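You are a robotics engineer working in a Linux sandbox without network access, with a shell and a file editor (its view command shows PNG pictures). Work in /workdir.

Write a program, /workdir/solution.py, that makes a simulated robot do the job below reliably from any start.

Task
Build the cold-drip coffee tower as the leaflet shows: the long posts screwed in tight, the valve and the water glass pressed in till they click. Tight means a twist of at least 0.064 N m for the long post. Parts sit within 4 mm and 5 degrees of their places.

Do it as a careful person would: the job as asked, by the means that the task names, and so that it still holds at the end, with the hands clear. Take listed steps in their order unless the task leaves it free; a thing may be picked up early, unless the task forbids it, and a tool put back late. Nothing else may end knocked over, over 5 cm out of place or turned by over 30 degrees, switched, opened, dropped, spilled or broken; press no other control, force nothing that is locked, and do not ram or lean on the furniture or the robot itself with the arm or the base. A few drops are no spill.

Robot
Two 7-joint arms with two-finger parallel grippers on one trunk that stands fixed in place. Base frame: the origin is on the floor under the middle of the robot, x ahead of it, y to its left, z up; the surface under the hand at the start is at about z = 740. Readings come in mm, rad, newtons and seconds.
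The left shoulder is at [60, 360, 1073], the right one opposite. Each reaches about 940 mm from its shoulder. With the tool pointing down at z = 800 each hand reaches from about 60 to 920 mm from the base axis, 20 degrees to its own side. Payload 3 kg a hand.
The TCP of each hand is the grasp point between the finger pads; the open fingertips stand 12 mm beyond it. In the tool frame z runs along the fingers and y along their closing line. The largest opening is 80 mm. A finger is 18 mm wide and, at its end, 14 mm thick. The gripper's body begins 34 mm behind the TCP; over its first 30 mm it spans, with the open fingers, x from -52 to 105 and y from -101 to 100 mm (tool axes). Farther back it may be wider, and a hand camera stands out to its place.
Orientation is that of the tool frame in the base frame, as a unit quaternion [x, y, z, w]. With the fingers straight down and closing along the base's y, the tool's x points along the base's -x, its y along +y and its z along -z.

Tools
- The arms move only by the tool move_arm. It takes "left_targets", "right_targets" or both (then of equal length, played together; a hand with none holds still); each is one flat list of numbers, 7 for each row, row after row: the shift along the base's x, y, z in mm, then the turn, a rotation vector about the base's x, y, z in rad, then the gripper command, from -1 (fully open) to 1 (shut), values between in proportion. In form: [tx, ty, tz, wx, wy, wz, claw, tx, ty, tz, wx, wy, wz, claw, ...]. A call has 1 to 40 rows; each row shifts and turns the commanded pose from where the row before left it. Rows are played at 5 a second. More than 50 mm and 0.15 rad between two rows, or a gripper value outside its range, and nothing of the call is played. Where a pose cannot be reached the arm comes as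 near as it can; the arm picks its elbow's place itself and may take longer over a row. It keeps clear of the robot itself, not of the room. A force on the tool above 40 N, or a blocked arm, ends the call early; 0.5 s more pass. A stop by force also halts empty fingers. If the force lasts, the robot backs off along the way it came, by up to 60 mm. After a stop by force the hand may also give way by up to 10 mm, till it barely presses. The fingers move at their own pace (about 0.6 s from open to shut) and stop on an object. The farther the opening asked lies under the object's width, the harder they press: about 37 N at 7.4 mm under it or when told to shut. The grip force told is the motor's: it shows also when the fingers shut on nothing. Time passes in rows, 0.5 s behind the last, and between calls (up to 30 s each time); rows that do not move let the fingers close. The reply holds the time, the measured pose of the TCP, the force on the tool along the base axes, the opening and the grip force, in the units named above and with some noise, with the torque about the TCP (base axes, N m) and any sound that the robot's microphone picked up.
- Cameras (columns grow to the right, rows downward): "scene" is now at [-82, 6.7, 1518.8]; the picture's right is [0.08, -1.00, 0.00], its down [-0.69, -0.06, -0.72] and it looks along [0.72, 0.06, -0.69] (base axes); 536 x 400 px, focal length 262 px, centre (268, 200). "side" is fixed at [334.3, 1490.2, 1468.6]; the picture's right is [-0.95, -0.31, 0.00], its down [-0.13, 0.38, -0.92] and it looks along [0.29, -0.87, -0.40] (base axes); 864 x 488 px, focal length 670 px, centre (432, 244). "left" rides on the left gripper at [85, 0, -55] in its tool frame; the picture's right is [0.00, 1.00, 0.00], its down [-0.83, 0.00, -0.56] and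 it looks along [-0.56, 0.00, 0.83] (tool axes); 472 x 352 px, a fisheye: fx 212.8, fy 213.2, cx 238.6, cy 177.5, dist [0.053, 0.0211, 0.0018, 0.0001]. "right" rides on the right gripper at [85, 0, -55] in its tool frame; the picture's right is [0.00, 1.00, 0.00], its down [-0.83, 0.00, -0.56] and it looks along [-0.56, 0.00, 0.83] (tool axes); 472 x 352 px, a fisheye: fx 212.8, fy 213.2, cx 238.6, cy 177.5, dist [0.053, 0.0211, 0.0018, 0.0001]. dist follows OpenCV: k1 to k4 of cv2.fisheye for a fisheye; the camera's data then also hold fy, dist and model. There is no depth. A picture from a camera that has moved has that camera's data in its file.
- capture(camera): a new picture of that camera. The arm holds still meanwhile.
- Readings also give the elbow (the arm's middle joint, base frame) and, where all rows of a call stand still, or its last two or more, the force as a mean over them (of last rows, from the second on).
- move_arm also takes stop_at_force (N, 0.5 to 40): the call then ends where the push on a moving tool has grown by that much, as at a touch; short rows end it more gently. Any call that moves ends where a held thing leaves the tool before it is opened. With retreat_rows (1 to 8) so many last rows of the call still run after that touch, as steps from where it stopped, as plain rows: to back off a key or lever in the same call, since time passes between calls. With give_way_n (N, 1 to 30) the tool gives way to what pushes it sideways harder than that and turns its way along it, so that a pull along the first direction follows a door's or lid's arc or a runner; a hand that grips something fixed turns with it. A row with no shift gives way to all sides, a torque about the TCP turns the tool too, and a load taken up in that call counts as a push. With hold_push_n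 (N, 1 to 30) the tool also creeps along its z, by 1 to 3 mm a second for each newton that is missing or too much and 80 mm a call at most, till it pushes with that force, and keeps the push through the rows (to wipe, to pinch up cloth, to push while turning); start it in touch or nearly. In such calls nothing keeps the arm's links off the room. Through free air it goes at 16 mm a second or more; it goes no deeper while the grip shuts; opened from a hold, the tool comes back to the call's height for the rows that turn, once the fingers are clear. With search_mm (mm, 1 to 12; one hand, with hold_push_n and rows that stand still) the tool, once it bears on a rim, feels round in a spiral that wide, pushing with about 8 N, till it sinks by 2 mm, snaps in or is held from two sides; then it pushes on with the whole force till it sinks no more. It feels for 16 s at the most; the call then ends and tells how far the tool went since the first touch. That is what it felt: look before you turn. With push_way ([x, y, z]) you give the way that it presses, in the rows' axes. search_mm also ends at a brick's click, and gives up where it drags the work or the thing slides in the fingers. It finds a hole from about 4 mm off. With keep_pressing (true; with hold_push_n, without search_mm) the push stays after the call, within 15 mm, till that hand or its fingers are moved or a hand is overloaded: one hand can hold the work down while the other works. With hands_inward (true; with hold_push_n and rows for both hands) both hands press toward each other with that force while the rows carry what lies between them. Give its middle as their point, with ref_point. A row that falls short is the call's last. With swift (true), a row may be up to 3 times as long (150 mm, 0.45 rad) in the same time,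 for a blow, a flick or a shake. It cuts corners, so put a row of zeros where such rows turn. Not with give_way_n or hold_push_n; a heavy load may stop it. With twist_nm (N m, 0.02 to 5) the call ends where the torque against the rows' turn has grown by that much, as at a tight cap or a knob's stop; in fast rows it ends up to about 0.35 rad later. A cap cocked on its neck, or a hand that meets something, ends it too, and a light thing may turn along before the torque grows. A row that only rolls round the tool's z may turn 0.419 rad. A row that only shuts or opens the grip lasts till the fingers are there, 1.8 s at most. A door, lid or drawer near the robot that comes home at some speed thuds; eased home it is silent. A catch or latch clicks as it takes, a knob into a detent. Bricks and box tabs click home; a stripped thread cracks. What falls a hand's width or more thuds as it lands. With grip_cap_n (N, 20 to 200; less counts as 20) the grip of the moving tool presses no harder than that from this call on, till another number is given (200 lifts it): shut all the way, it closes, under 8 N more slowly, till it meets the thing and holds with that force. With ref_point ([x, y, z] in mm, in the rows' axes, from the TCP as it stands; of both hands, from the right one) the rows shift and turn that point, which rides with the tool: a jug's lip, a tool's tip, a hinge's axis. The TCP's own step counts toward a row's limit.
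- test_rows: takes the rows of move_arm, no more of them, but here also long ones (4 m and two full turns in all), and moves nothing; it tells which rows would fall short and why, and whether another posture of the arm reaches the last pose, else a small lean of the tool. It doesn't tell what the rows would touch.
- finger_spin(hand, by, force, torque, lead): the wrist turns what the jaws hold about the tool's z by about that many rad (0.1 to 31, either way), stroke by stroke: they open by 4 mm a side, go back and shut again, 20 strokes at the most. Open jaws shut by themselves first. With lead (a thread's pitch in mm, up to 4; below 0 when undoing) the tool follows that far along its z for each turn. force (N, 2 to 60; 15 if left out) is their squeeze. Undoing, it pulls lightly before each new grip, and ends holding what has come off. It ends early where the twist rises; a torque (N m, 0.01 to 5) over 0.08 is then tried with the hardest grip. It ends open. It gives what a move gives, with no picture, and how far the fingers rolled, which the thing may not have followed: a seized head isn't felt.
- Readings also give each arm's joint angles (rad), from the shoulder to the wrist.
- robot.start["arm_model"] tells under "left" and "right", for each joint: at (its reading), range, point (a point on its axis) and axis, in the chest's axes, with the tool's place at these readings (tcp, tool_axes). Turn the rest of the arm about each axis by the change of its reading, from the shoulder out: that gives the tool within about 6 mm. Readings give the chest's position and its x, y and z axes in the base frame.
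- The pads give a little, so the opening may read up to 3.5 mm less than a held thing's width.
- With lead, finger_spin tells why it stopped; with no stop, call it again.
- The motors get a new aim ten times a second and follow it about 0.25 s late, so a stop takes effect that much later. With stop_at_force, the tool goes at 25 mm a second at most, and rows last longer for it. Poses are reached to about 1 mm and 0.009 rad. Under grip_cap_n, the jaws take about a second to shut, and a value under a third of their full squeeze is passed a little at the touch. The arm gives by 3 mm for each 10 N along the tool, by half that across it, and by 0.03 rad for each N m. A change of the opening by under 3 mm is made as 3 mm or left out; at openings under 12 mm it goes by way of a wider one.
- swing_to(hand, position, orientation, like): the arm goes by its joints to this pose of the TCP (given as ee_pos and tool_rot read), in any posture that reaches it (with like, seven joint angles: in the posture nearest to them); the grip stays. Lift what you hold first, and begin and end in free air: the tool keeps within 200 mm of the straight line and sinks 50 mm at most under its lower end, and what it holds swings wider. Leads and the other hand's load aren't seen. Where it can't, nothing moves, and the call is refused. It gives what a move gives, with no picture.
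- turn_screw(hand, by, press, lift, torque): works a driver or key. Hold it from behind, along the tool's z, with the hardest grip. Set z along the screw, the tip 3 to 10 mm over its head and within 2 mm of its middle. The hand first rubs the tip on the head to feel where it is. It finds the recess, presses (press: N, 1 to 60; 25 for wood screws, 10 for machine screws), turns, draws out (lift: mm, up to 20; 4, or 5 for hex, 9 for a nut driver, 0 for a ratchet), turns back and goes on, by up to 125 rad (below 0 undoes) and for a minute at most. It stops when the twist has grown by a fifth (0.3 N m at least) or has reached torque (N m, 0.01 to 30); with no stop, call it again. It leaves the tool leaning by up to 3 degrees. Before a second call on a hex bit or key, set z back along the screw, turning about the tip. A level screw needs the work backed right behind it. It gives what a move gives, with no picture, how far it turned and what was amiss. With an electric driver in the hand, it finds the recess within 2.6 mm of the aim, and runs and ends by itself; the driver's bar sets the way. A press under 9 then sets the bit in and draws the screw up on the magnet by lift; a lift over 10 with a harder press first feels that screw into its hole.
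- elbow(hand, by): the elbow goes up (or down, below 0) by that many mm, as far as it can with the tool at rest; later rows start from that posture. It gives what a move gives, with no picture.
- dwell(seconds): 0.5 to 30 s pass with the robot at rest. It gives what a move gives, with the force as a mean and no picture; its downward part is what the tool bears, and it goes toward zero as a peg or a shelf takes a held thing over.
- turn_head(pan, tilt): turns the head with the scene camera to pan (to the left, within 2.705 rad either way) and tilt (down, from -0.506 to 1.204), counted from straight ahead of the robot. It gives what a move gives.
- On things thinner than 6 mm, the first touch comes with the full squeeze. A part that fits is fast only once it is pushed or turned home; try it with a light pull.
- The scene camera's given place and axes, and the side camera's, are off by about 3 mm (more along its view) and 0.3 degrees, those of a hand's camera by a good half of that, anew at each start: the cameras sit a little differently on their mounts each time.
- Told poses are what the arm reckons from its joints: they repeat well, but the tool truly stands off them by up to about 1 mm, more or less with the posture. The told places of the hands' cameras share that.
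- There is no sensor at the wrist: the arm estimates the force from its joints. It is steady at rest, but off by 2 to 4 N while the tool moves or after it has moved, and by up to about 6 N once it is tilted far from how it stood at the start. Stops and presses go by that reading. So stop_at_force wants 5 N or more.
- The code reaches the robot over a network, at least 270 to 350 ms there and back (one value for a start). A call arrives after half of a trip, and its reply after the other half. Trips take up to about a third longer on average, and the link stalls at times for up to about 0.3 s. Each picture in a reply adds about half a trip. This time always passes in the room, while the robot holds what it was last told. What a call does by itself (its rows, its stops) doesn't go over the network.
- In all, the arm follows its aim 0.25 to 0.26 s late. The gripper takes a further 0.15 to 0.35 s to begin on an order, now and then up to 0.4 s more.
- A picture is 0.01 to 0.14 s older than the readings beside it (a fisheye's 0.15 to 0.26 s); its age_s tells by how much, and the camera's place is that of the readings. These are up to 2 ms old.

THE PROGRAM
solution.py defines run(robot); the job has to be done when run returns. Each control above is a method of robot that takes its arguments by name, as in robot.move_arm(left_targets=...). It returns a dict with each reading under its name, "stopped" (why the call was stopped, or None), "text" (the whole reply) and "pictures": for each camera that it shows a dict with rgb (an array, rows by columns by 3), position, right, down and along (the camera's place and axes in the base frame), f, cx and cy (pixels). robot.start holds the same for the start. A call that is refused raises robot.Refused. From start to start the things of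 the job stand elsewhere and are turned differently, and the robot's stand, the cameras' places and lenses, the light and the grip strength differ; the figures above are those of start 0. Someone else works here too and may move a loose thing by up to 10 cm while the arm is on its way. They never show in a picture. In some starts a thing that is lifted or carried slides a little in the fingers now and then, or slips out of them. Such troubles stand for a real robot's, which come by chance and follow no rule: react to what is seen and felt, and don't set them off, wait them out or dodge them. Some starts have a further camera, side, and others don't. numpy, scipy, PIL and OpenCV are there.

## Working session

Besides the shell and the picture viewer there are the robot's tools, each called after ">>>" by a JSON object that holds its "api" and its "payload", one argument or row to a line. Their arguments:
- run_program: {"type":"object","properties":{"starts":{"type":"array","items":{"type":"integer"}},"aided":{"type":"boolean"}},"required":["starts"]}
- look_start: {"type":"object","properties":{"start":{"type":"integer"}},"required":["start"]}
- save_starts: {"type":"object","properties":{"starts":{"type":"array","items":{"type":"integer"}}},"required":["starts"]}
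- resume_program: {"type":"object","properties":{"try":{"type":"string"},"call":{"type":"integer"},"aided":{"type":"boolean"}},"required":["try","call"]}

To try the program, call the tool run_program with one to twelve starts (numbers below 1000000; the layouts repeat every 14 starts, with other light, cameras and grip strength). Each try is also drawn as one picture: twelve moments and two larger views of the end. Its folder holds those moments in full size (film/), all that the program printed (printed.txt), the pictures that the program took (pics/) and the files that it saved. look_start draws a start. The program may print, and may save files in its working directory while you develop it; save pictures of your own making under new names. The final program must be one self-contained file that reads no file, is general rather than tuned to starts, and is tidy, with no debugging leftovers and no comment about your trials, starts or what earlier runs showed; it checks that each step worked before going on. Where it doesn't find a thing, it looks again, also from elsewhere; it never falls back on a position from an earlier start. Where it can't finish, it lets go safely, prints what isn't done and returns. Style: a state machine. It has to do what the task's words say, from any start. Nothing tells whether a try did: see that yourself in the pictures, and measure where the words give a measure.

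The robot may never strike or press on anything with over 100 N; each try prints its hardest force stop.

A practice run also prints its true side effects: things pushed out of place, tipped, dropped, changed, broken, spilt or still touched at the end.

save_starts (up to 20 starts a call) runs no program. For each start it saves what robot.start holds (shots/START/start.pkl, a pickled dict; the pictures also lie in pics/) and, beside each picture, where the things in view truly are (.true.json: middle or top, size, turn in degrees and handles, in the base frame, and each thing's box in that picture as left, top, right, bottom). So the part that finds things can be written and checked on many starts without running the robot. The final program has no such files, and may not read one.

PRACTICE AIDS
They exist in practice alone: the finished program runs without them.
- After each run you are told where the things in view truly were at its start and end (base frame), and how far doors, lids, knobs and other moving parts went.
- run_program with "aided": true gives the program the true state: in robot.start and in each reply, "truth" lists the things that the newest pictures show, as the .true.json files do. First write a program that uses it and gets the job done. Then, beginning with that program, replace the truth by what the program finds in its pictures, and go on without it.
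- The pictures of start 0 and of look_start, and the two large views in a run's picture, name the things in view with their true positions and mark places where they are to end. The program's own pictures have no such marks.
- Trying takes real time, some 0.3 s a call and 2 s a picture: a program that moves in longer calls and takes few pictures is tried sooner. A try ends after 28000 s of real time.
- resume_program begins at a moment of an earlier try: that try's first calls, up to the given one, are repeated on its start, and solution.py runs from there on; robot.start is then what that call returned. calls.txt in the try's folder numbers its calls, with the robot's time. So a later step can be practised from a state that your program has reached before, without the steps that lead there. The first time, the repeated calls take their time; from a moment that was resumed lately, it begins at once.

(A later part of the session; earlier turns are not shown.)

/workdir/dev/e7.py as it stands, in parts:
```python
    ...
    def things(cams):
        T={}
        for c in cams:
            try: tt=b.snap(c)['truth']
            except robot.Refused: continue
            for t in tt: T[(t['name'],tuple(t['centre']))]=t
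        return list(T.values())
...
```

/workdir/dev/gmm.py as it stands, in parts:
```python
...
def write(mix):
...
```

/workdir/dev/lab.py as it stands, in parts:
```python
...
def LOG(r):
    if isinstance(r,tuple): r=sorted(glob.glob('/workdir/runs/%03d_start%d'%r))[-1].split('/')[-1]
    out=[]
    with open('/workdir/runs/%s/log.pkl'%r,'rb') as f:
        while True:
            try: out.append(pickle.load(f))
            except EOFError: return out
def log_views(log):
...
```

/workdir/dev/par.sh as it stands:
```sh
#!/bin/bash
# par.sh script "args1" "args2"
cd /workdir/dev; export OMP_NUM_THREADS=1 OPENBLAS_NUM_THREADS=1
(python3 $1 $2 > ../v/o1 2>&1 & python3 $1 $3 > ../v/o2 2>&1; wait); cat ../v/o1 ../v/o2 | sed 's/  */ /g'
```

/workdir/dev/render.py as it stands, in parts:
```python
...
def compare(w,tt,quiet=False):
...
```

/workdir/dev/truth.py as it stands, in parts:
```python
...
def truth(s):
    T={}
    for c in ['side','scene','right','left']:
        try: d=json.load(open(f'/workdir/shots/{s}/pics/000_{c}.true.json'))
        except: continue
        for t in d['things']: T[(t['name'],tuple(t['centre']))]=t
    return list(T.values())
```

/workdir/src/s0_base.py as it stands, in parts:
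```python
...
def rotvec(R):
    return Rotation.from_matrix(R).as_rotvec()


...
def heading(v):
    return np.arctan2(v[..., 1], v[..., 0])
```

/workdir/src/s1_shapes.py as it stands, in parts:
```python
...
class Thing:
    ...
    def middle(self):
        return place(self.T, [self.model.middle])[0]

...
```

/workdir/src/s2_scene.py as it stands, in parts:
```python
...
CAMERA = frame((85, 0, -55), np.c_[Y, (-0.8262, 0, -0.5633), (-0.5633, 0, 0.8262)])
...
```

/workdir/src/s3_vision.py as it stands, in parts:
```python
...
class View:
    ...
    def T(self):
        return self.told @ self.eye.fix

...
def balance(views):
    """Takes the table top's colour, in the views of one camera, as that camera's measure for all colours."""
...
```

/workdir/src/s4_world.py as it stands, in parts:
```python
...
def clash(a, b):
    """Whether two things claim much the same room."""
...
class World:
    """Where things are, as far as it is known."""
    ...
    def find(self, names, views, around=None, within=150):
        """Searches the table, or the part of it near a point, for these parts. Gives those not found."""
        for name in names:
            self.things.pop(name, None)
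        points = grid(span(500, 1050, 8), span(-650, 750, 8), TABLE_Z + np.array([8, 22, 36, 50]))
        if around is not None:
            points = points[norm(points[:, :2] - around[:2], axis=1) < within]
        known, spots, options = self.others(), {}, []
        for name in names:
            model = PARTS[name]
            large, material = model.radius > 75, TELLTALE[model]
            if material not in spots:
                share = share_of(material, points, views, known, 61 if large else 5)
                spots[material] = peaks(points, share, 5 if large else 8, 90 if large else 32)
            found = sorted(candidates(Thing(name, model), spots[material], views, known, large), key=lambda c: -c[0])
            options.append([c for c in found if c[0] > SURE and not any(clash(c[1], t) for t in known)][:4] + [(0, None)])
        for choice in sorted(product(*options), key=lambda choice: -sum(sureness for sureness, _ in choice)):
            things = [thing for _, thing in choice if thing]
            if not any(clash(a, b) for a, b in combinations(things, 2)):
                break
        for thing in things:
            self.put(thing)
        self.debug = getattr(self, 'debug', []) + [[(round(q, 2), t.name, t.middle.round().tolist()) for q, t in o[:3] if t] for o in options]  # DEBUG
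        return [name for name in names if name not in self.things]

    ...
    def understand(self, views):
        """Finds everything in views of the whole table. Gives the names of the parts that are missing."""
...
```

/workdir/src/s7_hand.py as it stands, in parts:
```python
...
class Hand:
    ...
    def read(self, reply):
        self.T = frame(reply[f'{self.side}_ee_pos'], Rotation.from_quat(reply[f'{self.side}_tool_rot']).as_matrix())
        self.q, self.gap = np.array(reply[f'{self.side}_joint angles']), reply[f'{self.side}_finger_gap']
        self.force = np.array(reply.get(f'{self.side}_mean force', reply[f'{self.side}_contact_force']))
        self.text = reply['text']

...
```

>>> {"api": "run_program", "payload": {
  "starts": [15,16,17,18,19,20,21,22,23,24,25,26],
  "aided": true
}}

```text
start 15: the program ran to its end; ended at 57 s after 34 calls; force stops 0; side effects: none; picture: runs/013_start15/film.png
truly, at the start (base frame, mm): tower base middle [734.0, 75.0, 749.0], turned -100.0 degrees; cup shelf middle [768.0, 442.0, 773.0], turned -85.0 degrees; top shelf middle [766.0, -318.0, 774.0], turned -90.0 degrees; short post middle [729.0, 299.0, 795.0], turned -85.0 degrees; short post middle [784.0, 304.0, 795.0], turned -85.0 degrees; short post middle [838.0, 309.0, 795.0], turned -85.0 degrees; coffee flask middle [654.0, -169.0, 786.0], turned 83.0 degrees; grounds cup middle [618.0, -439.0, 773.0], turned 69.0 degrees; drip screen middle [592.0, -339.0, 767.0], turned 87.0 degrees; walnut lid middle [648.0, 226.0, 760.0], turned 112.0 degrees; long post middle [643.0, 487.0, 819.0], turned -85.0 degrees; long post middle [649.0, 428.0, 819.0], turned -85.0 degrees; long post middle [654.0, 368.0, 819.0], turned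 -85.0 degrees; drip valve middle [774.0, -62.0, 752.0], turned -172.0 degrees; water glass middle [923.0, -144.0, 769.0], turned -33.0 degrees; glassware board middle [711.0, -271.0, 769.0], turned -90.0 degrees
truly, at the end (base frame, mm): tower base middle [734.0, 75.0, 749.0], turned -100.0 degrees; cup shelf middle [768.0, 442.0, 773.0], turned -85.0 degrees; top shelf middle [766.0, -318.0, 774.0], turned -90.0 degrees; short post middle [729.0, 299.0, 795.0], turned -85.0 degrees; short post middle [784.0, 304.0, 795.0], turned -85.0 degrees; short post middle [838.0, 309.0, 795.0], turned -85.0 degrees; coffee flask middle [654.0, -169.0, 786.0], turned 83.0 degrees; grounds cup middle [618.0, -439.0, 773.0], turned 69.0 degrees; drip screen middle [592.0, -339.0, 767.0], turned 87.0 degrees; walnut lid middle [648.0, 226.0, 760.0], turned 112.0 degrees; long post middle [643.0, 487.0, 819.0], turned -85.0 degrees; long post middle [649.0, 428.0, 819.0], turned -85.0 degrees; long post middle [654.0, 368.0, 819.0], turned -85.0 degrees; drip valve middle [774.0, -62.0, 752.0], turned -172.0 degrees; water glass middle [923.0, -144.0, 769.0], turned -33.0 degrees; post board middle [733.0, 390.0, 754.0], turned -85.0 degrees

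start 16: the program ran to its end; ended at 54 s after 34 calls; force stops 0; side effects: none; picture: runs/013_start16/film.png
truly, at the start (base frame, mm): tower base middle [777.0, 51.0, 749.0], turned -70.0 degrees; cup shelf middle [850.0, 377.0, 773.0], turned -88.0 degrees; top shelf middle [871.0, -324.0, 774.0], turned -85.0 degrees; short post middle [802.0, 237.0, 795.0], turned -88.0 degrees; short post middle [857.0, 239.0, 795.0], turned -88.0 degrees; short post middle [912.0, 240.0, 795.0], turned -88.0 degrees; coffee flask middle [722.0, -136.0, 782.0], turned 94.0 degrees; grounds cup middle [625.0, -263.0, 767.0], turned 101.0 degrees; drip screen middle [738.0, -436.0, 764.0], turned -19.0 degrees; walnut lid middle [745.0, 204.0, 764.0], turned 99.0 degrees; long post middle [729.0, 430.0, 819.0], turned -88.0 degrees; long post middle [730.0, 370.0, 819.0], turned -88.0 degrees; long post middle [732.0, 310.0, 819.0], turned -88.0 degrees; drip valve middle [899.0, -224.0, 762.0], turned -110.0 degrees; water glass middle [792.0, -117.0, 771.0], turned 66.0 degrees; glassware board middle [812.0, -282.0, 769.0], turned -85.0 degrees
truly, at the end (base frame, mm): tower base middle [777.0, 51.0, 749.0], turned -70.0 degrees; cup shelf middle [850.0, 377.0, 773.0], turned -88.0 degrees; top shelf middle [871.0, -324.0, 774.0], turned -85.0 degrees; short post middle [802.0, 237.0, 795.0], turned -88.0 degrees; short post middle [857.0, 239.0, 795.0], turned -88.0 degrees; short post middle [912.0, 240.0, 795.0], turned -88.0 degrees; coffee flask middle [722.0, -136.0, 782.0], turned 94.0 degrees; grounds cup middle [625.0, -263.0, 767.0], turned 101.0 degrees; drip screen middle [738.0, -436.0, 764.0], turned -19.0 degrees; walnut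 lid middle [745.0, 204.0, 764.0], turned 99.0 degrees; long post middle [729.0, 430.0, 819.0], turned -88.0 degrees; long post middle [730.0, 370.0, 819.0], turned -88.0 degrees; long post middle [732.0, 310.0, 819.0], turned -88.0 degrees; drip valve middle [899.0, -224.0, 762.0], turned -110.0 degrees; water glass middle [792.0, -117.0, 771.0], turned 66.0 degrees

start 17: the program ran to its end; ended at 48 s after 34 calls; force stops 0; side effects: none; picture: runs/013_start17/film.png
truly, at the start (base frame, mm): tower base middle [735.0, 122.0, 749.0], turned -102.0 degrees; cup shelf middle [812.0, 469.0, 773.0], turned -93.0 degrees; top shelf middle [802.0, -226.0, 774.0], turned -92.0 degrees; short post middle [754.0, 333.0, 795.0], turned -93.0 degrees; short post middle [809.0, 330.0, 795.0], turned -93.0 degrees; short post middle [863.0, 328.0, 795.0], turned -93.0 degrees; coffee flask middle [599.0, -23.0, 782.0], turned 166.0 degrees; grounds cup middle [620.0, -234.0, 783.0], turned 85.0 degrees; drip screen middle [661.0, -365.0, 757.0], turned 74.0 degrees; walnut lid middle [889.0, 264.0, 760.0], turned -26.0 degrees; long post middle [694.0, 530.0, 819.0], turned -93.0 degrees; long post middle [692.0, 470.0, 819.0], turned -93.0 degrees; long post middle [689.0, 411.0, 819.0], turned -93.0 degrees; drip valve middle [577.0, 120.0, 752.0], turned -148.0 degrees; water glass middle [810.0, -47.0, 779.0], turned -75.0 degrees; post board middle [770.0, 422.0, 754.0], turned -93.0 degrees
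truly, at the end (base frame, mm): tower base middle [735.0, 122.0, 749.0], turned -102.0 degrees; cup shelf middle [812.0, 469.0, 773.0], turned -93.0 degrees; top shelf middle [802.0, -226.0, 774.0], turned -92.0 degrees; short post middle [754.0, 333.0, 795.0], turned -93.0 degrees; short post middle [809.0, 330.0, 795.0], turned -93.0 degrees; short post middle [863.0, 328.0, 795.0], turned -93.0 degrees; coffee flask middle [599.0, -23.0, 782.0], turned 166.0 degrees; grounds cup middle [620.0, -234.0, 783.0], turned 85.0 degrees; drip screen middle [661.0, -365.0, 757.0], turned 74.0 degrees; walnut lid middle [889.0, 264.0, 760.0], turned -26.0 degrees; long post middle [694.0, 530.0, 819.0], turned -93.0 degrees; long post middle [692.0, 470.0, 819.0], turned -93.0 degrees; long post middle [689.0, 411.0, 819.0], turned -93.0 degrees; drip valve middle [577.0, 120.0, 752.0], turned -148.0 degrees; water glass middle [810.0, -47.0, 779.0], turned -75.0 degrees; post board middle [770.0, 422.0, 754.0], turned -93.0 degrees

start 18: the program ran to its end; ended at 53 s after 34 calls; force stops 0; side effects: none; picture: runs/013_start18/film.png
truly, at the start (base frame, mm): tower base middle [728.0, 60.0, 749.0], turned -72.0 degrees; cup shelf middle [795.0, 406.0, 773.0], turned -105.0 degrees; top shelf middle [777.0, -297.0, 774.0], turned -94.0 degrees; short post middle [708.0, 286.0, 795.0], turned -105.0 degrees; short post middle [761.0, 272.0, 795.0], turned -105.0 degrees; short post middle [814.0, 257.0, 795.0], turned -105.0 degrees; coffee flask middle [604.0, -113.0, 786.0], turned 139.0 degrees; grounds cup middle [636.0, -235.0, 785.0], turned -94.0 degrees; drip screen middle [560.0, -306.0, 761.0], turned -23.0 degrees; walnut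 lid middle [756.0, 210.0, 760.0], turned -10.0 degrees; long post middle [694.0, 492.0, 819.0], turned -105.0 degrees; long post middle [678.0, 435.0, 819.0], turned -105.0 degrees; long post middle [662.0, 377.0, 819.0], turned -105.0 degrees; drip valve middle [559.0, 29.0, 752.0], turned 146.0 degrees; water glass middle [906.0, -176.0, 769.0], turned -87.0 degrees; glassware board middle [726.0, -246.0, 769.0], turned -94.0 degrees
truly, at the end (base frame, mm): tower base middle [728.0, 60.0, 749.0], turned -72.0 degrees; cup shelf middle [795.0, 406.0, 773.0], turned -105.0 degrees; top shelf middle [777.0, -297.0, 774.0], turned -94.0 degrees; short post middle [708.0, 286.0, 795.0], turned -105.0 degrees; short post middle [761.0, 272.0, 795.0], turned -105.0 degrees; short post middle [814.0, 257.0, 795.0], turned -105.0 degrees; coffee flask middle [604.0, -113.0, 786.0], turned 139.0 degrees; grounds cup middle [636.0, -235.0, 785.0], turned -94.0 degrees; drip screen middle [560.0, -306.0, 761.0], turned -23.0 degrees; walnut lid middle [756.0, 210.0, 760.0], turned -10.0 degrees; long post middle [694.0, 492.0, 819.0], turned -105.0 degrees; long post middle [678.0, 435.0, 819.0], turned -105.0 degrees; long post middle [662.0, 377.0, 819.0], turned -105.0 degrees; drip valve middle [559.0, 29.0, 752.0], turned 146.0 degrees; water glass middle [906.0, -176.0, 769.0], turned -87.0 degrees; post board middle [743.0, 370.0, 754.0], turned -105.0 degrees

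start 19: the program ran to its end; ended at 50 s after 34 calls; force stops 0; side effects: none; picture: runs/013_start19/film.png
truly, at the start (base frame, mm): tower base middle [706.0, 3.0, 749.0], turned -67.0 degrees; cup shelf middle [800.0, 376.0, 773.0], turned -89.0 degrees; top shelf middle [805.0, -372.0, 774.0], turned -110.0 degrees; short post middle [750.0, 237.0, 795.0], turned -89.0 degrees; short post middle [805.0, 238.0, 795.0], turned -89.0 degrees; short post middle [860.0, 239.0, 795.0], turned -89.0 degrees; coffee flask middle [697.0, -160.0, 786.0], turned -97.0 degrees; grounds cup middle [687.0, -273.0, 785.0], turned -110.0 degrees; drip screen middle [643.0, -333.0, 767.0], turned -74.0 degrees; walnut lid middle [602.0, 164.0, 754.0], turned -115.0 degrees; long post middle [679.0, 431.0, 819.0], turned -89.0 degrees; long post middle [680.0, 371.0, 819.0], turned -89.0 degrees; long post middle [681.0, 311.0, 819.0], turned -89.0 degrees; drip valve middle [828.0, -235.0, 762.0], turned 56.0 degrees; water glass middle [897.0, -151.0, 771.0], turned -32.0 degrees; post board middle [761.0, 327.0, 754.0], turned -89.0 degrees
truly, at the end (base frame, mm): tower base middle [706.0, 3.0, 749.0], turned -67.0 degrees; cup shelf middle [800.0, 376.0, 773.0], turned -89.0 degrees; top shelf middle [805.0, -372.0, 774.0], turned -110.0 degrees; short post middle [750.0, 237.0, 795.0], turned -89.0 degrees; short post middle [805.0, 238.0, 795.0], turned -89.0 degrees; short post middle [860.0, 239.0, 795.0], turned -89.0 degrees; coffee flask middle [697.0, -160.0, 786.0], turned -97.0 degrees; grounds cup middle [687.0, -273.0, 785.0], turned -110.0 degrees; drip screen middle [643.0, -333.0, 767.0], turned -74.0 degrees; walnut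 lid middle [602.0, 164.0, 754.0], turned -115.0 degrees; long post middle [679.0, 431.0, 819.0], turned -89.0 degrees; long post middle [680.0, 371.0, 819.0], turned -89.0 degrees; long post middle [681.0, 311.0, 819.0], turned -89.0 degrees; drip valve middle [828.0, -235.0, 762.0], turned 56.0 degrees; water glass middle [897.0, -151.0, 771.0], turned -32.0 degrees

start 20: the program ran to its end; ended at 50 s after 34 calls; force stops 0; side effects: none; picture: runs/013_start20/film.png
truly, at the start (base frame, mm): tower base middle [739.0, 76.0, 749.0], turned -83.0 degrees; cup shelf middle [794.0, 425.0, 773.0], turned -91.0 degrees; top shelf middle [810.0, -261.0, 774.0], turned -82.0 degrees; short post middle [740.0, 287.0, 795.0], turned -91.0 degrees; short post middle [795.0, 286.0, 795.0], turned -91.0 degrees; short post middle [850.0, 286.0, 795.0], turned -91.0 degrees; coffee flask middle [582.0, 2.0, 776.0], turned -103.0 degrees; grounds cup middle [659.0, -230.0, 785.0], turned -82.0 degrees; drip screen middle [686.0, -294.0, 767.0], turned -159.0 degrees; walnut lid middle [624.0, 223.0, 760.0], turned -40.0 degrees; long post middle [675.0, 483.0, 819.0], turned -91.0 degrees; long post middle [674.0, 423.0, 819.0], turned -91.0 degrees; long post middle [673.0, 363.0, 819.0], turned -91.0 degrees; drip valve middle [623.0, -81.0, 754.0], turned 173.0 degrees; water glass middle [780.0, -134.0, 779.0], turned 25.0 degrees; glassware board middle [748.0, -222.0, 769.0], turned -82.0 degrees
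truly, at the end (base frame, mm): tower base middle [739.0, 76.0, 749.0], turned -83.0 degrees; cup shelf middle [794.0, 425.0, 773.0], turned -91.0 degrees; top shelf middle [810.0, -261.0, 774.0], turned -82.0 degrees; short post middle [740.0, 287.0, 795.0], turned -91.0 degrees; short post middle [795.0, 286.0, 795.0], turned -91.0 degrees; short post middle [850.0, 286.0, 795.0], turned -91.0 degrees; coffee flask middle [582.0, 2.0, 776.0], turned -103.0 degrees; grounds cup middle [659.0, -230.0, 785.0], turned -82.0 degrees; drip screen middle [686.0, -294.0, 767.0], turned -159.0 degrees; walnut lid middle [624.0, 223.0, 760.0], turned -40.0 degrees; long post middle [675.0, 483.0, 819.0], turned -91.0 degrees; long post middle [674.0, 423.0, 819.0], turned -91.0 degrees; long post middle [673.0, 363.0, 819.0], turned -91.0 degrees; drip valve middle [623.0, -81.0, 754.0], turned 173.0 degrees; water glass middle [780.0, -134.0, 779.0], turned 25.0 degrees

start 21: the program ran to its end; ended at 50 s after 34 calls; force stops 0; side effects: none; picture: runs/013_start21/film.png
truly, at the start (base frame, mm): tower base middle [728.0, 77.0, 749.0], turned -80.0 degrees; cup shelf middle [802.0, 433.0, 773.0], turned -86.0 degrees; top shelf middle [821.0, -306.0, 774.0], turned -97.0 degrees; short post middle [761.0, 291.0, 795.0], turned -86.0 degrees; short post middle [816.0, 295.0, 795.0], turned -86.0 degrees; short post middle [870.0, 299.0, 795.0], turned -86.0 degrees; coffee flask middle [627.0, -137.0, 782.0], turned -22.0 degrees; grounds cup middle [661.0, -403.0, 773.0], turned 23.0 degrees; drip screen middle [612.0, -209.0, 757.0], turned 160.0 degrees; walnut lid middle [887.0, 237.0, 760.0], turned -164.0 degrees; long post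 middle [679.0, 480.0, 819.0], turned -86.0 degrees; long post middle [683.0, 420.0, 819.0], turned -86.0 degrees; long post middle [687.0, 361.0, 819.0], turned -86.0 degrees; drip valve middle [594.0, 56.0, 752.0], turned 136.0 degrees; water glass middle [911.0, 77.0, 769.0], turned -116.0 degrees; glassware board middle [773.0, -252.0, 769.0], turned -97.0 degrees
truly, at the end (base frame, mm): tower base middle [728.0, 77.0, 749.0], turned -80.0 degrees; cup shelf middle [802.0, 433.0, 773.0], turned -86.0 degrees; top shelf middle [821.0, -306.0, 774.0], turned -97.0 degrees; short post middle [761.0, 291.0, 795.0], turned -86.0 degrees; short post middle [816.0, 295.0, 795.0], turned -86.0 degrees; short post middle [870.0, 299.0, 795.0], turned -86.0 degrees; coffee flask middle [627.0, -137.0, 782.0], turned -22.0 degrees; grounds cup middle [661.0, -403.0, 773.0], turned 23.0 degrees; drip screen middle [612.0, -209.0, 757.0], turned 160.0 degrees; walnut lid middle [887.0, 237.0, 760.0], turned -164.0 degrees; long post middle [679.0, 480.0, 819.0], turned -86.0 degrees; long post middle [683.0, 420.0, 819.0], turned -86.0 degrees; long post middle [687.0, 361.0, 819.0], turned -86.0 degrees; drip valve middle [594.0, 56.0, 752.0], turned 136.0 degrees; water glass middle [911.0, 77.0, 769.0], turned -116.0 degrees

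start 22: the program ran to its end; ended at 58 s after 34 calls; force stops 0; side effects: none; picture: runs/013_start22/film.png
truly, at the start (base frame, mm): tower base middle [737.0, -3.0, 749.0], turned -90.0 degrees; cup shelf middle [803.0, 386.0, 773.0], turned -90.0 degrees; top shelf middle [806.0, -372.0, 774.0], turned -102.0 degrees; short post middle [751.0, 247.0, 795.0], turned -90.0 degrees; short post middle [806.0, 247.0, 795.0], turned -90.0 degrees; short post middle [861.0, 247.0, 795.0], turned -90.0 degrees; coffee flask middle [672.0, -202.0, 786.0], turned -34.0 degrees; grounds cup middle [676.0, -290.0, 785.0], turned -102.0 degrees; drip screen middle [615.0, -343.0, 767.0], turned -99.0 degrees; walnut lid middle [630.0, 232.0, 764.0], turned -141.0 degrees; long post middle [683.0, 442.0, 819.0], turned -90.0 degrees; long post middle [683.0, 382.0, 819.0], turned -90.0 degrees; long post middle [683.0, 322.0, 819.0], turned -90.0 degrees; drip valve middle [616.0, -106.0, 752.0], turned 36.0 degrees; water glass middle [915.0, -232.0, 779.0], turned -163.0 degrees; glassware board middle [763.0, -314.0, 769.0], turned -102.0 degrees
truly, at the end (base frame, mm): tower base middle [737.0, -3.0, 749.0], turned -90.0 degrees; cup shelf middle [803.0, 386.0, 773.0], turned -90.0 degrees; top shelf middle [806.0, -372.0, 774.0], turned -102.0 degrees; short post middle [751.0, 247.0, 795.0], turned -90.0 degrees; short post middle [806.0, 247.0, 795.0], turned -90.0 degrees; short post middle [861.0, 247.0, 795.0], turned -90.0 degrees; coffee flask middle [672.0, -202.0, 786.0], turned -34.0 degrees; grounds cup middle [676.0, -290.0, 785.0], turned -102.0 degrees; drip screen middle [615.0, -343.0, 767.0], turned -99.0 degrees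; walnut lid middle [630.0, 232.0, 764.0], turned -141.0 degrees; long post middle [683.0, 442.0, 819.0], turned -90.0 degrees; long post middle [683.0, 382.0, 819.0], turned -90.0 degrees; long post middle [683.0, 322.0, 819.0], turned -90.0 degrees; drip valve middle [616.0, -106.0, 752.0], turned 36.0 degrees; water glass middle [915.0, -232.0, 779.0], turned -163.0 degrees

start 23: the program ran to its end; ended at 51 s after 34 calls; force stops 0; side effects: none; picture: runs/013_start23/film.png
truly, at the start (base frame, mm): tower base middle [746.0, 101.0, 749.0], turned -72.0 degrees; cup shelf middle [797.0, 415.0, 773.0], turned -92.0 degrees; top shelf middle [832.0, -278.0, 774.0], turned -82.0 degrees; short post middle [741.0, 278.0, 795.0], turned -92.0 degrees; short post middle [796.0, 277.0, 795.0], turned -92.0 degrees; short post middle [851.0, 275.0, 795.0], turned -92.0 degrees; coffee flask middle [660.0, -149.0, 786.0], turned -91.0 degrees; grounds cup middle [577.0, -289.0, 766.0], turned 82.0 degrees; drip screen middle [637.0, -376.0, 763.0], turned -22.0 degrees; walnut lid middle [591.0, 211.0, 754.0], turned 118.0 degrees; long post middle [679.0, 476.0, 819.0], turned -92.0 degrees; long post middle [677.0, 416.0, 819.0], turned -92.0 degrees; long post middle [675.0, 356.0, 819.0], turned -92.0 degrees; drip valve middle [561.0, -35.0, 752.0], turned -166.0 degrees; water glass middle [873.0, -113.0, 779.0], turned 11.0 degrees; post board middle [756.0, 368.0, 754.0], turned -92.0 degrees
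truly, at the end (base frame, mm): tower base middle [746.0, 101.0, 749.0], turned -72.0 degrees; cup shelf middle [797.0, 415.0, 773.0], turned -92.0 degrees; top shelf middle [832.0, -278.0, 774.0], turned -82.0 degrees; short post middle [741.0, 278.0, 795.0], turned -92.0 degrees; short post middle [796.0, 277.0, 795.0], turned -92.0 degrees; short post middle [851.0, 275.0, 795.0], turned -92.0 degrees; coffee flask middle [660.0, -149.0, 786.0], turned -91.0 degrees; grounds cup middle [577.0, -289.0, 766.0], turned 82.0 degrees; drip screen middle [637.0, -376.0, 763.0], turned -22.0 degrees; walnut lid middle [591.0, 211.0, 754.0], turned 118.0 degrees; long post middle [679.0, 476.0, 819.0], turned -92.0 degrees; long post middle [677.0, 416.0, 819.0], turned -92.0 degrees; long post middle [675.0, 356.0, 819.0], turned -92.0 degrees; drip valve middle [561.0, -35.0, 752.0], turned -166.0 degrees; water glass middle [873.0, -113.0, 779.0], turned 11.0 degrees

start 24: the program ran to its end; ended at 50 s after 34 calls; force stops 0; side effects: none; picture: runs/013_start24/film.png
truly, at the start (base frame, mm): tower base middle [690.0, 67.0, 749.0], turned -97.0 degrees; cup shelf middle [759.0, 438.0, 773.0], turned -88.0 degrees; top shelf middle [822.0, -308.0, 774.0], turned -93.0 degrees; short post middle [712.0, 298.0, 795.0], turned -88.0 degrees; short post middle [767.0, 300.0, 795.0], turned -88.0 degrees; short post middle [822.0, 302.0, 795.0], turned -88.0 degrees; coffee flask middle [903.0, -154.0, 786.0], turned -131.0 degrees; grounds cup middle [571.0, -225.0, 766.0], turned 92.0 degrees; drip screen middle [603.0, -379.0, 762.0], turned -140.0 degrees; walnut lid middle [592.0, 202.0, 754.0], turned -92.0 degrees; long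 post middle [637.0, 491.0, 819.0], turned -88.0 degrees; long post middle [639.0, 431.0, 819.0], turned -88.0 degrees; long post middle [641.0, 371.0, 819.0], turned -88.0 degrees; drip valve middle [812.0, -174.0, 762.0], turned 30.0 degrees; water glass middle [639.0, -84.0, 769.0], turned 170.0 degrees; glassware board middle [769.0, -258.0, 769.0], turned -93.0 degrees
truly, at the end (base frame, mm): tower base middle [690.0, 67.0, 749.0], turned -97.0 degrees; cup shelf middle [759.0, 438.0, 773.0], turned -88.0 degrees; top shelf middle [822.0, -308.0, 774.0], turned -93.0 degrees; short post middle [712.0, 298.0, 795.0], turned -88.0 degrees; short post middle [767.0, 300.0, 795.0], turned -88.0 degrees; short post middle [822.0, 302.0, 795.0], turned -88.0 degrees; coffee flask middle [903.0, -154.0, 786.0], turned -131.0 degrees; grounds cup middle [571.0, -225.0, 766.0], turned 92.0 degrees; drip screen middle [603.0, -379.0, 762.0], turned -140.0 degrees; walnut lid middle [592.0, 202.0, 754.0], turned -92.0 degrees; long post middle [637.0, 491.0, 819.0], turned -88.0 degrees; long post middle [639.0, 431.0, 819.0], turned -88.0 degrees; long post middle [641.0, 371.0, 819.0], turned -88.0 degrees; drip valve middle [812.0, -174.0, 762.0], turned 30.0 degrees; water glass middle [639.0, -84.0, 769.0], turned 170.0 degrees; post board middle [721.0, 388.0, 754.0], turned -88.0 degrees

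start 25: the program ran to its end; ended at 49 s after 34 calls; force stops 0; side effects: none; picture: runs/013_start25/film.png
truly, at the start (base frame, mm): tower base middle [734.0, -13.0, 749.0], turned -74.0 degrees; cup shelf middle [805.0, 375.0, 773.0], turned -88.0 degrees; top shelf middle [820.0, -343.0, 774.0], turned -76.0 degrees; short post middle [757.0, 235.0, 795.0], turned -88.0 degrees; short post middle [812.0, 237.0, 795.0], turned -88.0 degrees; short post middle [867.0, 238.0, 795.0], turned -88.0 degrees; coffee flask middle [591.0, -180.0, 779.0], turned -112.0 degrees; grounds cup middle [676.0, -410.0, 783.0], turned -87.0 degrees; drip screen middle [680.0, -492.0, 757.0], turned 166.0 degrees; walnut lid middle [720.0, 166.0, 759.0], turned 101.0 degrees; long post middle [683.0, 428.0, 819.0], turned -88.0 degrees; long post middle [685.0, 368.0, 819.0], turned -88.0 degrees; long post middle [687.0, 308.0, 819.0], turned -88.0 degrees; drip valve middle [707.0, -120.0, 751.0], turned -57.0 degrees; water glass middle [862.0, -202.0, 778.0], turned -36.0 degrees; post board middle [766.0, 325.0, 754.0], turned -88.0 degrees
truly, at the end (base frame, mm): tower base middle [734.0, -13.0, 749.0], turned -74.0 degrees; cup shelf middle [805.0, 375.0, 773.0], turned -88.0 degrees; top shelf middle [820.0, -343.0, 774.0], turned -76.0 degrees; short post middle [757.0, 235.0, 795.0], turned -88.0 degrees; short post middle [812.0, 237.0, 795.0], turned -88.0 degrees; short post middle [867.0, 238.0, 795.0], turned -88.0 degrees; coffee flask middle [591.0, -180.0, 779.0], turned -112.0 degrees; grounds cup middle [676.0, -410.0, 783.0], turned -87.0 degrees; drip screen middle [680.0, -492.0, 757.0], turned 166.0 degrees; walnut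 lid middle [720.0, 166.0, 759.0], turned 101.0 degrees; long post middle [683.0, 428.0, 819.0], turned -88.0 degrees; long post middle [685.0, 368.0, 819.0], turned -88.0 degrees; long post middle [687.0, 308.0, 819.0], turned -88.0 degrees; drip valve middle [707.0, -120.0, 751.0], turned -57.0 degrees; water glass middle [862.0, -202.0, 778.0], turned -36.0 degrees

start 26: the program ran to its end; ended at 50 s after 34 calls; force stops 0; side effects: none; picture: runs/013_start26/film.png
truly, at the start (base frame, mm): tower base middle [746.0, 50.0, 749.0], turned -109.0 degrees; cup shelf middle [799.0, 421.0, 773.0], turned -91.0 degrees; top shelf middle [792.0, -297.0, 774.0], turned -94.0 degrees; short post middle [744.0, 284.0, 795.0], turned -91.0 degrees; short post middle [799.0, 283.0, 795.0], turned -91.0 degrees; short post middle [854.0, 282.0, 795.0], turned -91.0 degrees; coffee flask middle [646.0, -131.0, 786.0], turned 31.0 degrees; grounds cup middle [650.0, -235.0, 785.0], turned -94.0 degrees; drip screen middle [635.0, -389.0, 762.0], turned 85.0 degrees; walnut lid middle [620.0, 264.0, 764.0], turned -3.0 degrees; long post middle [680.0, 480.0, 819.0], turned -91.0 degrees; long post middle [679.0, 420.0, 819.0], turned -91.0 degrees; long post middle [678.0, 360.0, 819.0], turned -91.0 degrees; drip valve middle [776.0, -80.0, 752.0], turned -68.0 degrees; water glass middle [887.0, -136.0, 778.0], turned -108.0 degrees; glassware board middle [740.0, -245.0, 769.0], turned -94.0 degrees
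truly, at the end (base frame, mm): tower base middle [746.0, 50.0, 749.0], turned -109.0 degrees; cup shelf middle [799.0, 421.0, 773.0], turned -91.0 degrees; top shelf middle [792.0, -297.0, 774.0], turned -94.0 degrees; short post middle [744.0, 284.0, 795.0], turned -91.0 degrees; short post middle [799.0, 283.0, 795.0], turned -91.0 degrees; short post middle [854.0, 282.0, 795.0], turned -91.0 degrees; coffee flask middle [646.0, -131.0, 786.0], turned 31.0 degrees; grounds cup middle [650.0, -235.0, 785.0], turned -94.0 degrees; drip screen middle [635.0, -389.0, 762.0], turned 85.0 degrees; walnut lid middle [620.0, 264.0, 764.0], turned -3.0 degrees; long post middle [680.0, 480.0, 819.0], turned -91.0 degrees; long post middle [679.0, 420.0, 819.0], turned -91.0 degrees; long post middle [678.0, 360.0, 819.0], turned -91.0 degrees; drip valve middle [776.0, -80.0, 752.0], turned -68.0 degrees; water glass middle [887.0, -136.0, 778.0], turned -108.0 degrees
```

>>> {"api": "run_program", "payload": {
  "starts": [27],
  "aided": true
}}

```text
start 27: the program ran to its end; ended at 56 s after 34 calls; force stops 0; side effects: none; picture: runs/014_start27/film.png
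truly, at the start (base frame, mm): tower base middle [778.0, 92.0, 749.0], turned -110.0 degrees; cup shelf middle [810.0, 426.0, 773.0], turned -92.0 degrees; top shelf middle [815.0, -276.0, 774.0], turned -92.0 degrees; short post middle [752.0, 290.0, 795.0], turned -92.0 degrees; short post middle [807.0, 288.0, 795.0], turned -92.0 degrees; short post middle [862.0, 286.0, 795.0], turned -92.0 degrees; coffee flask middle [632.0, -131.0, 786.0], turned -68.0 degrees; grounds cup middle [676.0, -314.0, 783.0], turned -100.0 degrees; drip screen middle [720.0, -401.0, 757.0], turned 74.0 degrees; walnut lid middle [635.0, 297.0, 764.0], turned -180.0 degrees; long post middle [692.0, 488.0, 819.0], turned -92.0 degrees; long post middle [690.0, 428.0, 819.0], turned -92.0 degrees; long post middle [687.0, 368.0, 819.0], turned -92.0 degrees; drip valve middle [698.0, -71.0, 751.0], turned -78.0 degrees; water glass middle [852.0, -9.0, 769.0], turned -87.0 degrees; glassware board middle [762.0, -226.0, 769.0], turned -92.0 degrees
truly, at the end (base frame, mm): tower base middle [778.0, 92.0, 749.0], turned -110.0 degrees; cup shelf middle [810.0, 426.0, 773.0], turned -92.0 degrees; top shelf middle [815.0, -276.0, 774.0], turned -92.0 degrees; short post middle [752.0, 290.0, 795.0], turned -92.0 degrees; short post middle [807.0, 288.0, 795.0], turned -92.0 degrees; short post middle [862.0, 286.0, 795.0], turned -92.0 degrees; coffee flask middle [632.0, -131.0, 786.0], turned -68.0 degrees; grounds cup middle [676.0, -314.0, 783.0], turned -100.0 degrees; drip screen middle [720.0, -401.0, 757.0], turned 74.0 degrees; walnut lid middle [635.0, 297.0, 764.0], turned -180.0 degrees; long post middle [692.0, 488.0, 819.0], turned -92.0 degrees; long post middle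 [690.0, 428.0, 819.0], turned -92.0 degrees; long post middle [687.0, 368.0, 819.0], turned -92.0 degrees; drip valve middle [698.0, -71.0, 751.0], turned -78.0 degrees; water glass middle [852.0, -9.0, 769.0], turned -87.0 degrees
```

```bash
cd /workdir/dev; cat >> render.py <<'EOF'
def survey(s):
    """16-view survey of layout s"""
    log=LOG((12 if s==0 else 14 if s==13 else 13,14+s)); V,eyes=log_views(log)
    for e in eyes.values(): balance([v for v in V if v.eye is e])
    return V,eyes,log[0][2]
EOF
cat > t3.py <<'EOF'
from render import *
for s in map(int,sys.argv[1:]):
    V,eyes,_=survey(s); t0=time.time()
    w=World(); miss=w.understand(V)
    print(s,'%.0fs'%(time.time()-t0),miss,[np.r_[(CAMERA@e.fix)[:3,3]-CAMERA[:3,3],np.degrees(rotvec(e.fix[:3,:3]))].round(1).tolist() for e in eyes.values()],*[(w[n].T[:2,3].round().tolist(),round(np.degrees(heading(w[n].T[:3,0])))) for n in('table','leaflet') if n in w.things])
    bad=compare(w,truth(s),3); print('    ','; '.join(bad))
    for g in w.debug:
        for o in g:
            if o and any(b.startswith(o[0][1]) for b in bad): print('        ',o)
    pickle.dump(({n:t.T for n,t in w.things.items()},{h:(e.fix,e.table_colour) for h,e in eyes.items()}),open('/workdir/v/world%d.pkl'%s,'wb'))
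EOF
python3 - <<'EOF'
f='/workdir/src/s4_world.py'; t=open(f).read()
t=t.replace("            options.append([c for c","            self.debug = getattr(self, 'debug', []) + [[[(round(float(q), 2), t.name, t.middle.round().astype(int).tolist(), [k.name for k in known if clash(t, k)]) for q, t in found[:3]]]]  # DEBUG\n            options.append([c for c")
t='\n'.join(l for l in t.split('\n') if not ('# DEBUG' in l and 'for o in options' in l))
open(f,'w').write(t)
EOF
./par.sh t3.py "0 1 2 3 4 5 6" "7 8 9 10 11 12 13"
```

```text
0 46s ['grounds cup', 'lid'] [[1.8, -0.8, -3.4, 0.1, -0.1, -0.0], [-0.9, -0.4, -1.9, -0.1, -0.1, 0.0]] ([551.0, 117.0], 0) ([992.0, 417.0], -1)
 grounds cup MISSING; lid MISSING
 [(0.57, 'grounds cup', [760, -15, 795], []), (0.55, 'grounds cup', [761, -17, 793], []), (0.52, 'grounds cup', [638, -33, 798], [])]
 [(0.72, 'lid', [652, 259, 755], ['table']), (0.71, 'lid', [652, 259, 756], ['table']), (0.46, 'lid', [875, 507, 761], ['cup shelf', 'post board'])]
1 38s ['drip screen'] [[-0.6, 0.4, -4.0, -0.1, 0.0, 0.1], [-1.8, -0.3, 0.6, -0.1, -0.0, -0.0]] ([550.0, 69.0], 0) ([976.0, 377.0], -8)
 drip screen MISSING
 [(0.65, 'drip screen', [592, -339, 769], ['glass board']), (0.35, 'drip screen', [756, 438, 752], []), (0.31, 'drip screen', [771, -62, 759], ['table', 'valve'])]
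2 42s ['valve', 'lid'] [[-0.3, -0.7, -1.6, -0.2, -0.0, -0.1], [-1.9, 1.4, 1.9, -0.1, 0.0, -0.1]] ([600.0, 17.0], 0) ([1047.0, 316.0], 8)
 grounds cup [-6.8 -2.2 14.7] +88; short post 3 [ 6.6 -6.1 -8.7] +75; valve MISSING; lid MISSING
 [(0.5, 'grounds cup', [722, -131, 789], []), (0.5, 'grounds cup', [724, -130, 790], []), (0.47, 'grounds cup', [782, -98, 792], [])]
 [(0.4, 'valve', [838, -285, 758], ['top shelf', 'glass board']), (0.36, 'valve', [848, 379, 760], []), (0.36, 'valve', [845, 380, 771], [])]
 [(0.73, 'lid', [745, 202, 766], ['post board']), (0.73, 'lid', [745, 202, 766], ['post board']), (0.4, 'lid', [813, 423, 758], ['cup shelf', 'post board'])]
 [(0.41, 'short post 3', [919, 234, 786], []), (0.38, 'short post 3', [886, 430, 778], []), (0.37, 'short post 3', [789, 376, 779], [])]
3 39s [] [[-0.7, 0.5, -0.5, 0.0, 0.1, 0.0], [-0.3, 0.6, -0.5, 0.0, 0.0, 0.0]] ([550.0, 115.0], 0) ([969.0, 417.0], 4)
 
4 40s ['grounds cup'] [[-1.2, 0.8, -1.4, -0.2, 0.0, 0.1], [-0.0, 1.2, -0.1, -0.0, 0.0, 0.2]] ([552.0, 73.0], 0) ([982.0, 380.0], 8)
 grounds cup MISSING; valve [0.1 0.6 2.1] +3
 [(0.57, 'grounds cup', [604, -114, 805], []), (0.55, 'grounds cup', [604, -115, 804], []), (0.49, 'grounds cup', [601, -116, 795], [])]
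 [(0.57, 'valve', [559, 30, 754], []), (0.39, 'valve', [807, 402, 753], ['post board']), (0.37, 'valve', [804, 407, 755], ['post board'])]
5 37s ['grounds cup', 'lid'] [[1.1, 1.1, -3.3, -0.0, 0.1, 0.1], [-0.9, -0.3, 1.9, -0.0, -0.1, 0.0]] ([550.0, 25.0], 0) ([931.0, 306.0], 1)
 grounds cup MISSING; valve [-1.5 1.4 0.3] +4; lid MISSING
 [(0.51, 'grounds cup', [696, -160, 797], []), (0.49, 'grounds cup', [879, -136, 798], []), (0.48, 'grounds cup', [694, -158, 793], [])]
 [(0.5, 'valve', [826, -234, 762], []), (0.33, 'valve', [926, -408, 755], []), (0.31, 'valve', [819, 378, 760], ['post board'])]
 [(0.73, 'lid', [602, 164, 756], ['table']), (0.73, 'lid', [602, 164, 756], ['table']), (0.4, 'lid', [781, 425, 773], ['cup shelf'])]
6 36s ['grounds cup', 'drip screen'] [[-0.0, 0.2, -0.1, 0.0, 0.1, -0.1], [-0.3, -1.1, -0.9, -0.0, 0.1, -0.2]] ([550.0, 73.0], 0) ([1007.0, 365.0], 0)
 grounds cup MISSING; drip screen MISSING; valve [ 305.6 -270.3 3.3] -25
 [(0.51, 'grounds cup', [582, 5, 795], []), (0.47, 'grounds cup', [584, 2, 795], []), (0.46, 'grounds cup', [783, -144, 795], [])]
 [(0.43, 'valve', [759, -230, 752], ['glass board']), (0.41, 'valve', [929, -351, 757], []), (0.39, 'valve', [812, 432, 760], ['post board'])]
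 [(0.6, 'drip screen', [686, -293, 769], ['glass board']), (0.37, 'drip screen', [769, 501, 747], ['post board', 'table']), (0.33, 'drip screen', [621, -91, 765], [])]
7 48s ['drip screen'] [[-0.2, 0.4, -1.3, -0.0, 0.1, -0.1], [0.2, -1.6, -0.5, 0.0, -0.1, 0.0]] ([550.0, 68.0], 0) ([985.0, 336.0], -3)
 drip screen MISSING
 [(0.52, 'drip screen', [612, -210, 759], ['table']), (0.28, 'drip screen', [970, 235, 758], []), (0.27, 'drip screen', [974, 487, 775], [])]
8 35s ['drip screen'] [[-1.9, 0.3, -1.6, -0.2, -0.0, -0.1], [-0.6, -0.3, -0.5, -0.1, -0.1, -0.0]] ([550.0, 22.0], 0) ([983.0, 341.0], 0)
 grounds cup [231.7 30.6 8.2] +103; drip screen MISSING; valve [2.8 4. 6.8] +18
 [(0.52, 'grounds cup', [671, -204, 802], []), (0.51, 'grounds cup', [672, -205, 799], []), (0.47, 'grounds cup', [669, -203, 791], [])]
 [(0.48, 'valve', [619, -102, 759], []), (0.41, 'valve', [1010, 383, 778], []), (0.37, 'valve', [810, 371, 763], [])]
 [(0.57, 'drip screen', [615, -343, 769], ['glass board']), (0.56, 'drip screen', [616, -343, 769], ['glass board']), (0.25, 'drip screen', [804, 397, 755], ['post board'])]
9 39s ['lid'] [[1.5, 1.2, -3.2, -0.1, 0.1, 0.1], [0.2, 1.0, -2.6, -0.1, 0.0, 0.0]] ([551.0, 69.0], 0) ([998.0, 325.0], 11)
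 lid MISSING
 [(0.7, 'lid', [591, 211, 755], ['table']), (0.68, 'lid', [590, 211, 755], ['table']), (0.37, 'lid', [794, 465, 772], ['cup shelf'])]
10 59s ['lid', 'long post 3'] [[-1.1, -0.6, -1.5, -0.1, 0.0, -0.1], [-0.0, 0.4, 1.4, 0.0, 0.0, 0.0]] ([550.0, 466.0], 0) ([931.0, 338.0], 10)
 base [ 73.8 375.2 0. ] +0; long post 1 [-2.1 5.8 -2.1] +1; long post 2 [-2.3 3.1 -3.1] +1; long post 3 MISSING; cup shelf [ -64.7 -371.7 -0. ] +0; short post 1 [ 0.3 -4.3 -9.3] +179; short post 2 [ 3.2 -4.9 -5.9] +2; short post 3 [ 5.6 -4.3 -7. ] +178; valve [ 100.9 -170.3 -6.7] -35; lid MISSING
 [(0.62, 'base', [763, 442, 754], []), (0.61, 'base', [763, 442, 754], []), (0.55, 'base', [691, 67, 747], [])]
 [(0.52, 'cup shelf', [761, 441, 759], []), (0.52, 'cup shelf', [824, -309, 759], []), (0.51, 'cup shelf', [760, 442, 760], [])]
 [(0.46, 'valve', [775, -162, 771], ['glass board']), (0.4, 'valve', [913, -344, 755], []), (0.36, 'valve', [775, 438, 749], ['base'])]
 [(0.47, 'lid', [590, 202, 751], ['post board', 'table']), (0.42, 'lid', [708, 13, 760], ['cup shelf']), (0.39, 'lid', [635, 80, 765], ['cup shelf'])]
 [(0.57, 'long post 1', [635, 497, 817], []), (0.55, 'long post 1', [637, 434, 816], []), (0.31, 'long post 1', [822, 298, 811], [])]
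 [(0.56, 'long post 2', [637, 434, 816], []), (0.31, 'long post 2', [822, 298, 811], []), (0.3, 'long post 2', [712, 294, 810], [])]
 [(0.31, 'long post 3', [822, 298, 811], []), (0.3, 'long post 3', [712, 294, 812], []), (0.28, 'long post 3', [770, 296, 808], [])]
 [(0.53, 'short post 1', [712, 294, 786], []), (0.51, 'short post 1', [770, 295, 789], []), (0.42, 'short post 1', [828, 298, 788], [])]
 [(0.51, 'short post 2', [770, 295, 789], []), (0.42, 'short post 2', [828, 298, 788], []), (0.37, 'short post 2', [638, 371, 787], [])]
 [(0.42, 'short post 3', [828, 298, 788], []), (0.37, 'short post 3', [638, 371, 787], []), (0.37, 'short post 3', [791, 496, 776], [])]
11 37s ['valve'] [[-1.6, -1.1, 2.2, -0.0, 0.0, -0.0], [-1.0, 2.3, 1.0, 0.0, 0.0, 0.1]] ([550.0, 22.0], 0) ([995.0, 303.0], -9)
 drip screen [113.3 864. -4.2] +154; valve MISSING
 [(0.39, 'valve', [705, -119, 763], []), (0.38, 'valve', [805, 380, 762], ['cup shelf']), (0.37, 'valve', [813, 374, 755], ['post board'])]
 [(0.62, 'drip screen', [680, -491, 759], ['table']), (0.43, 'drip screen', [793, 372, 753], []), (0.42, 'drip screen', [793, 372, 754], [])]
12 37s ['grounds cup', 'valve'] [[0.8, 0.5, -2.4, -0.0, 0.0, 0.0], [0.2, 1.6, -2.4, -0.0, 0.0, -0.1]] ([550.0, 68.0], 0) ([970.0, 348.0], 4)
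 grounds cup MISSING; drip screen [-0.1 -1.9 3.4] +1; valve MISSING
 [(0.58, 'grounds cup', [643, -133, 803], []), (0.56, 'grounds cup', [646, -134, 805], []), (0.53, 'grounds cup', [644, -132, 798], [])]
 [(0.39, 'valve', [816, 426, 759], ['post board']), (0.38, 'valve', [819, 430, 757], ['post board']), (0.35, 'valve', [760, -236, 754], ['glass board'])]
 [(0.59, 'drip screen', [635, -391, 765], []), (0.33, 'drip screen', [765, 477, 755], ['post board']), (0.29, 'drip screen', [946, 491, 770], [])]
13 41s ['grounds cup', 'valve', 'drip screen'] [[-1.5, 0.9, -1.1, -0.1, 0.0, 0.0], [-1.4, 1.2, 2.5, -0.0, 0.1, -0.0]] ([600.0, 71.0], 0) ([1021.0, 352.0], 12)
 grounds cup MISSING; drip screen MISSING; valve MISSING
 [(0.55, 'grounds cup', [631, -132, 804], []), (0.54, 'grounds cup', [630, -131, 803], []), (0.53, 'grounds cup', [632, -132, 805], [])]
 [(0.41, 'valve', [831, 464, 761], ['cup shelf', 'post board']), (0.38, 'valve', [976, -360, 754], []), (0.37, 'valve', [815, 418, 756], ['post board'])]
 [(0.61, 'drip screen', [720, -400, 759], ['table']), (0.37, 'drip screen', [800, 426, 754], []), (0.32, 'drip screen', [801, 430, 764], ['post board'])]
```

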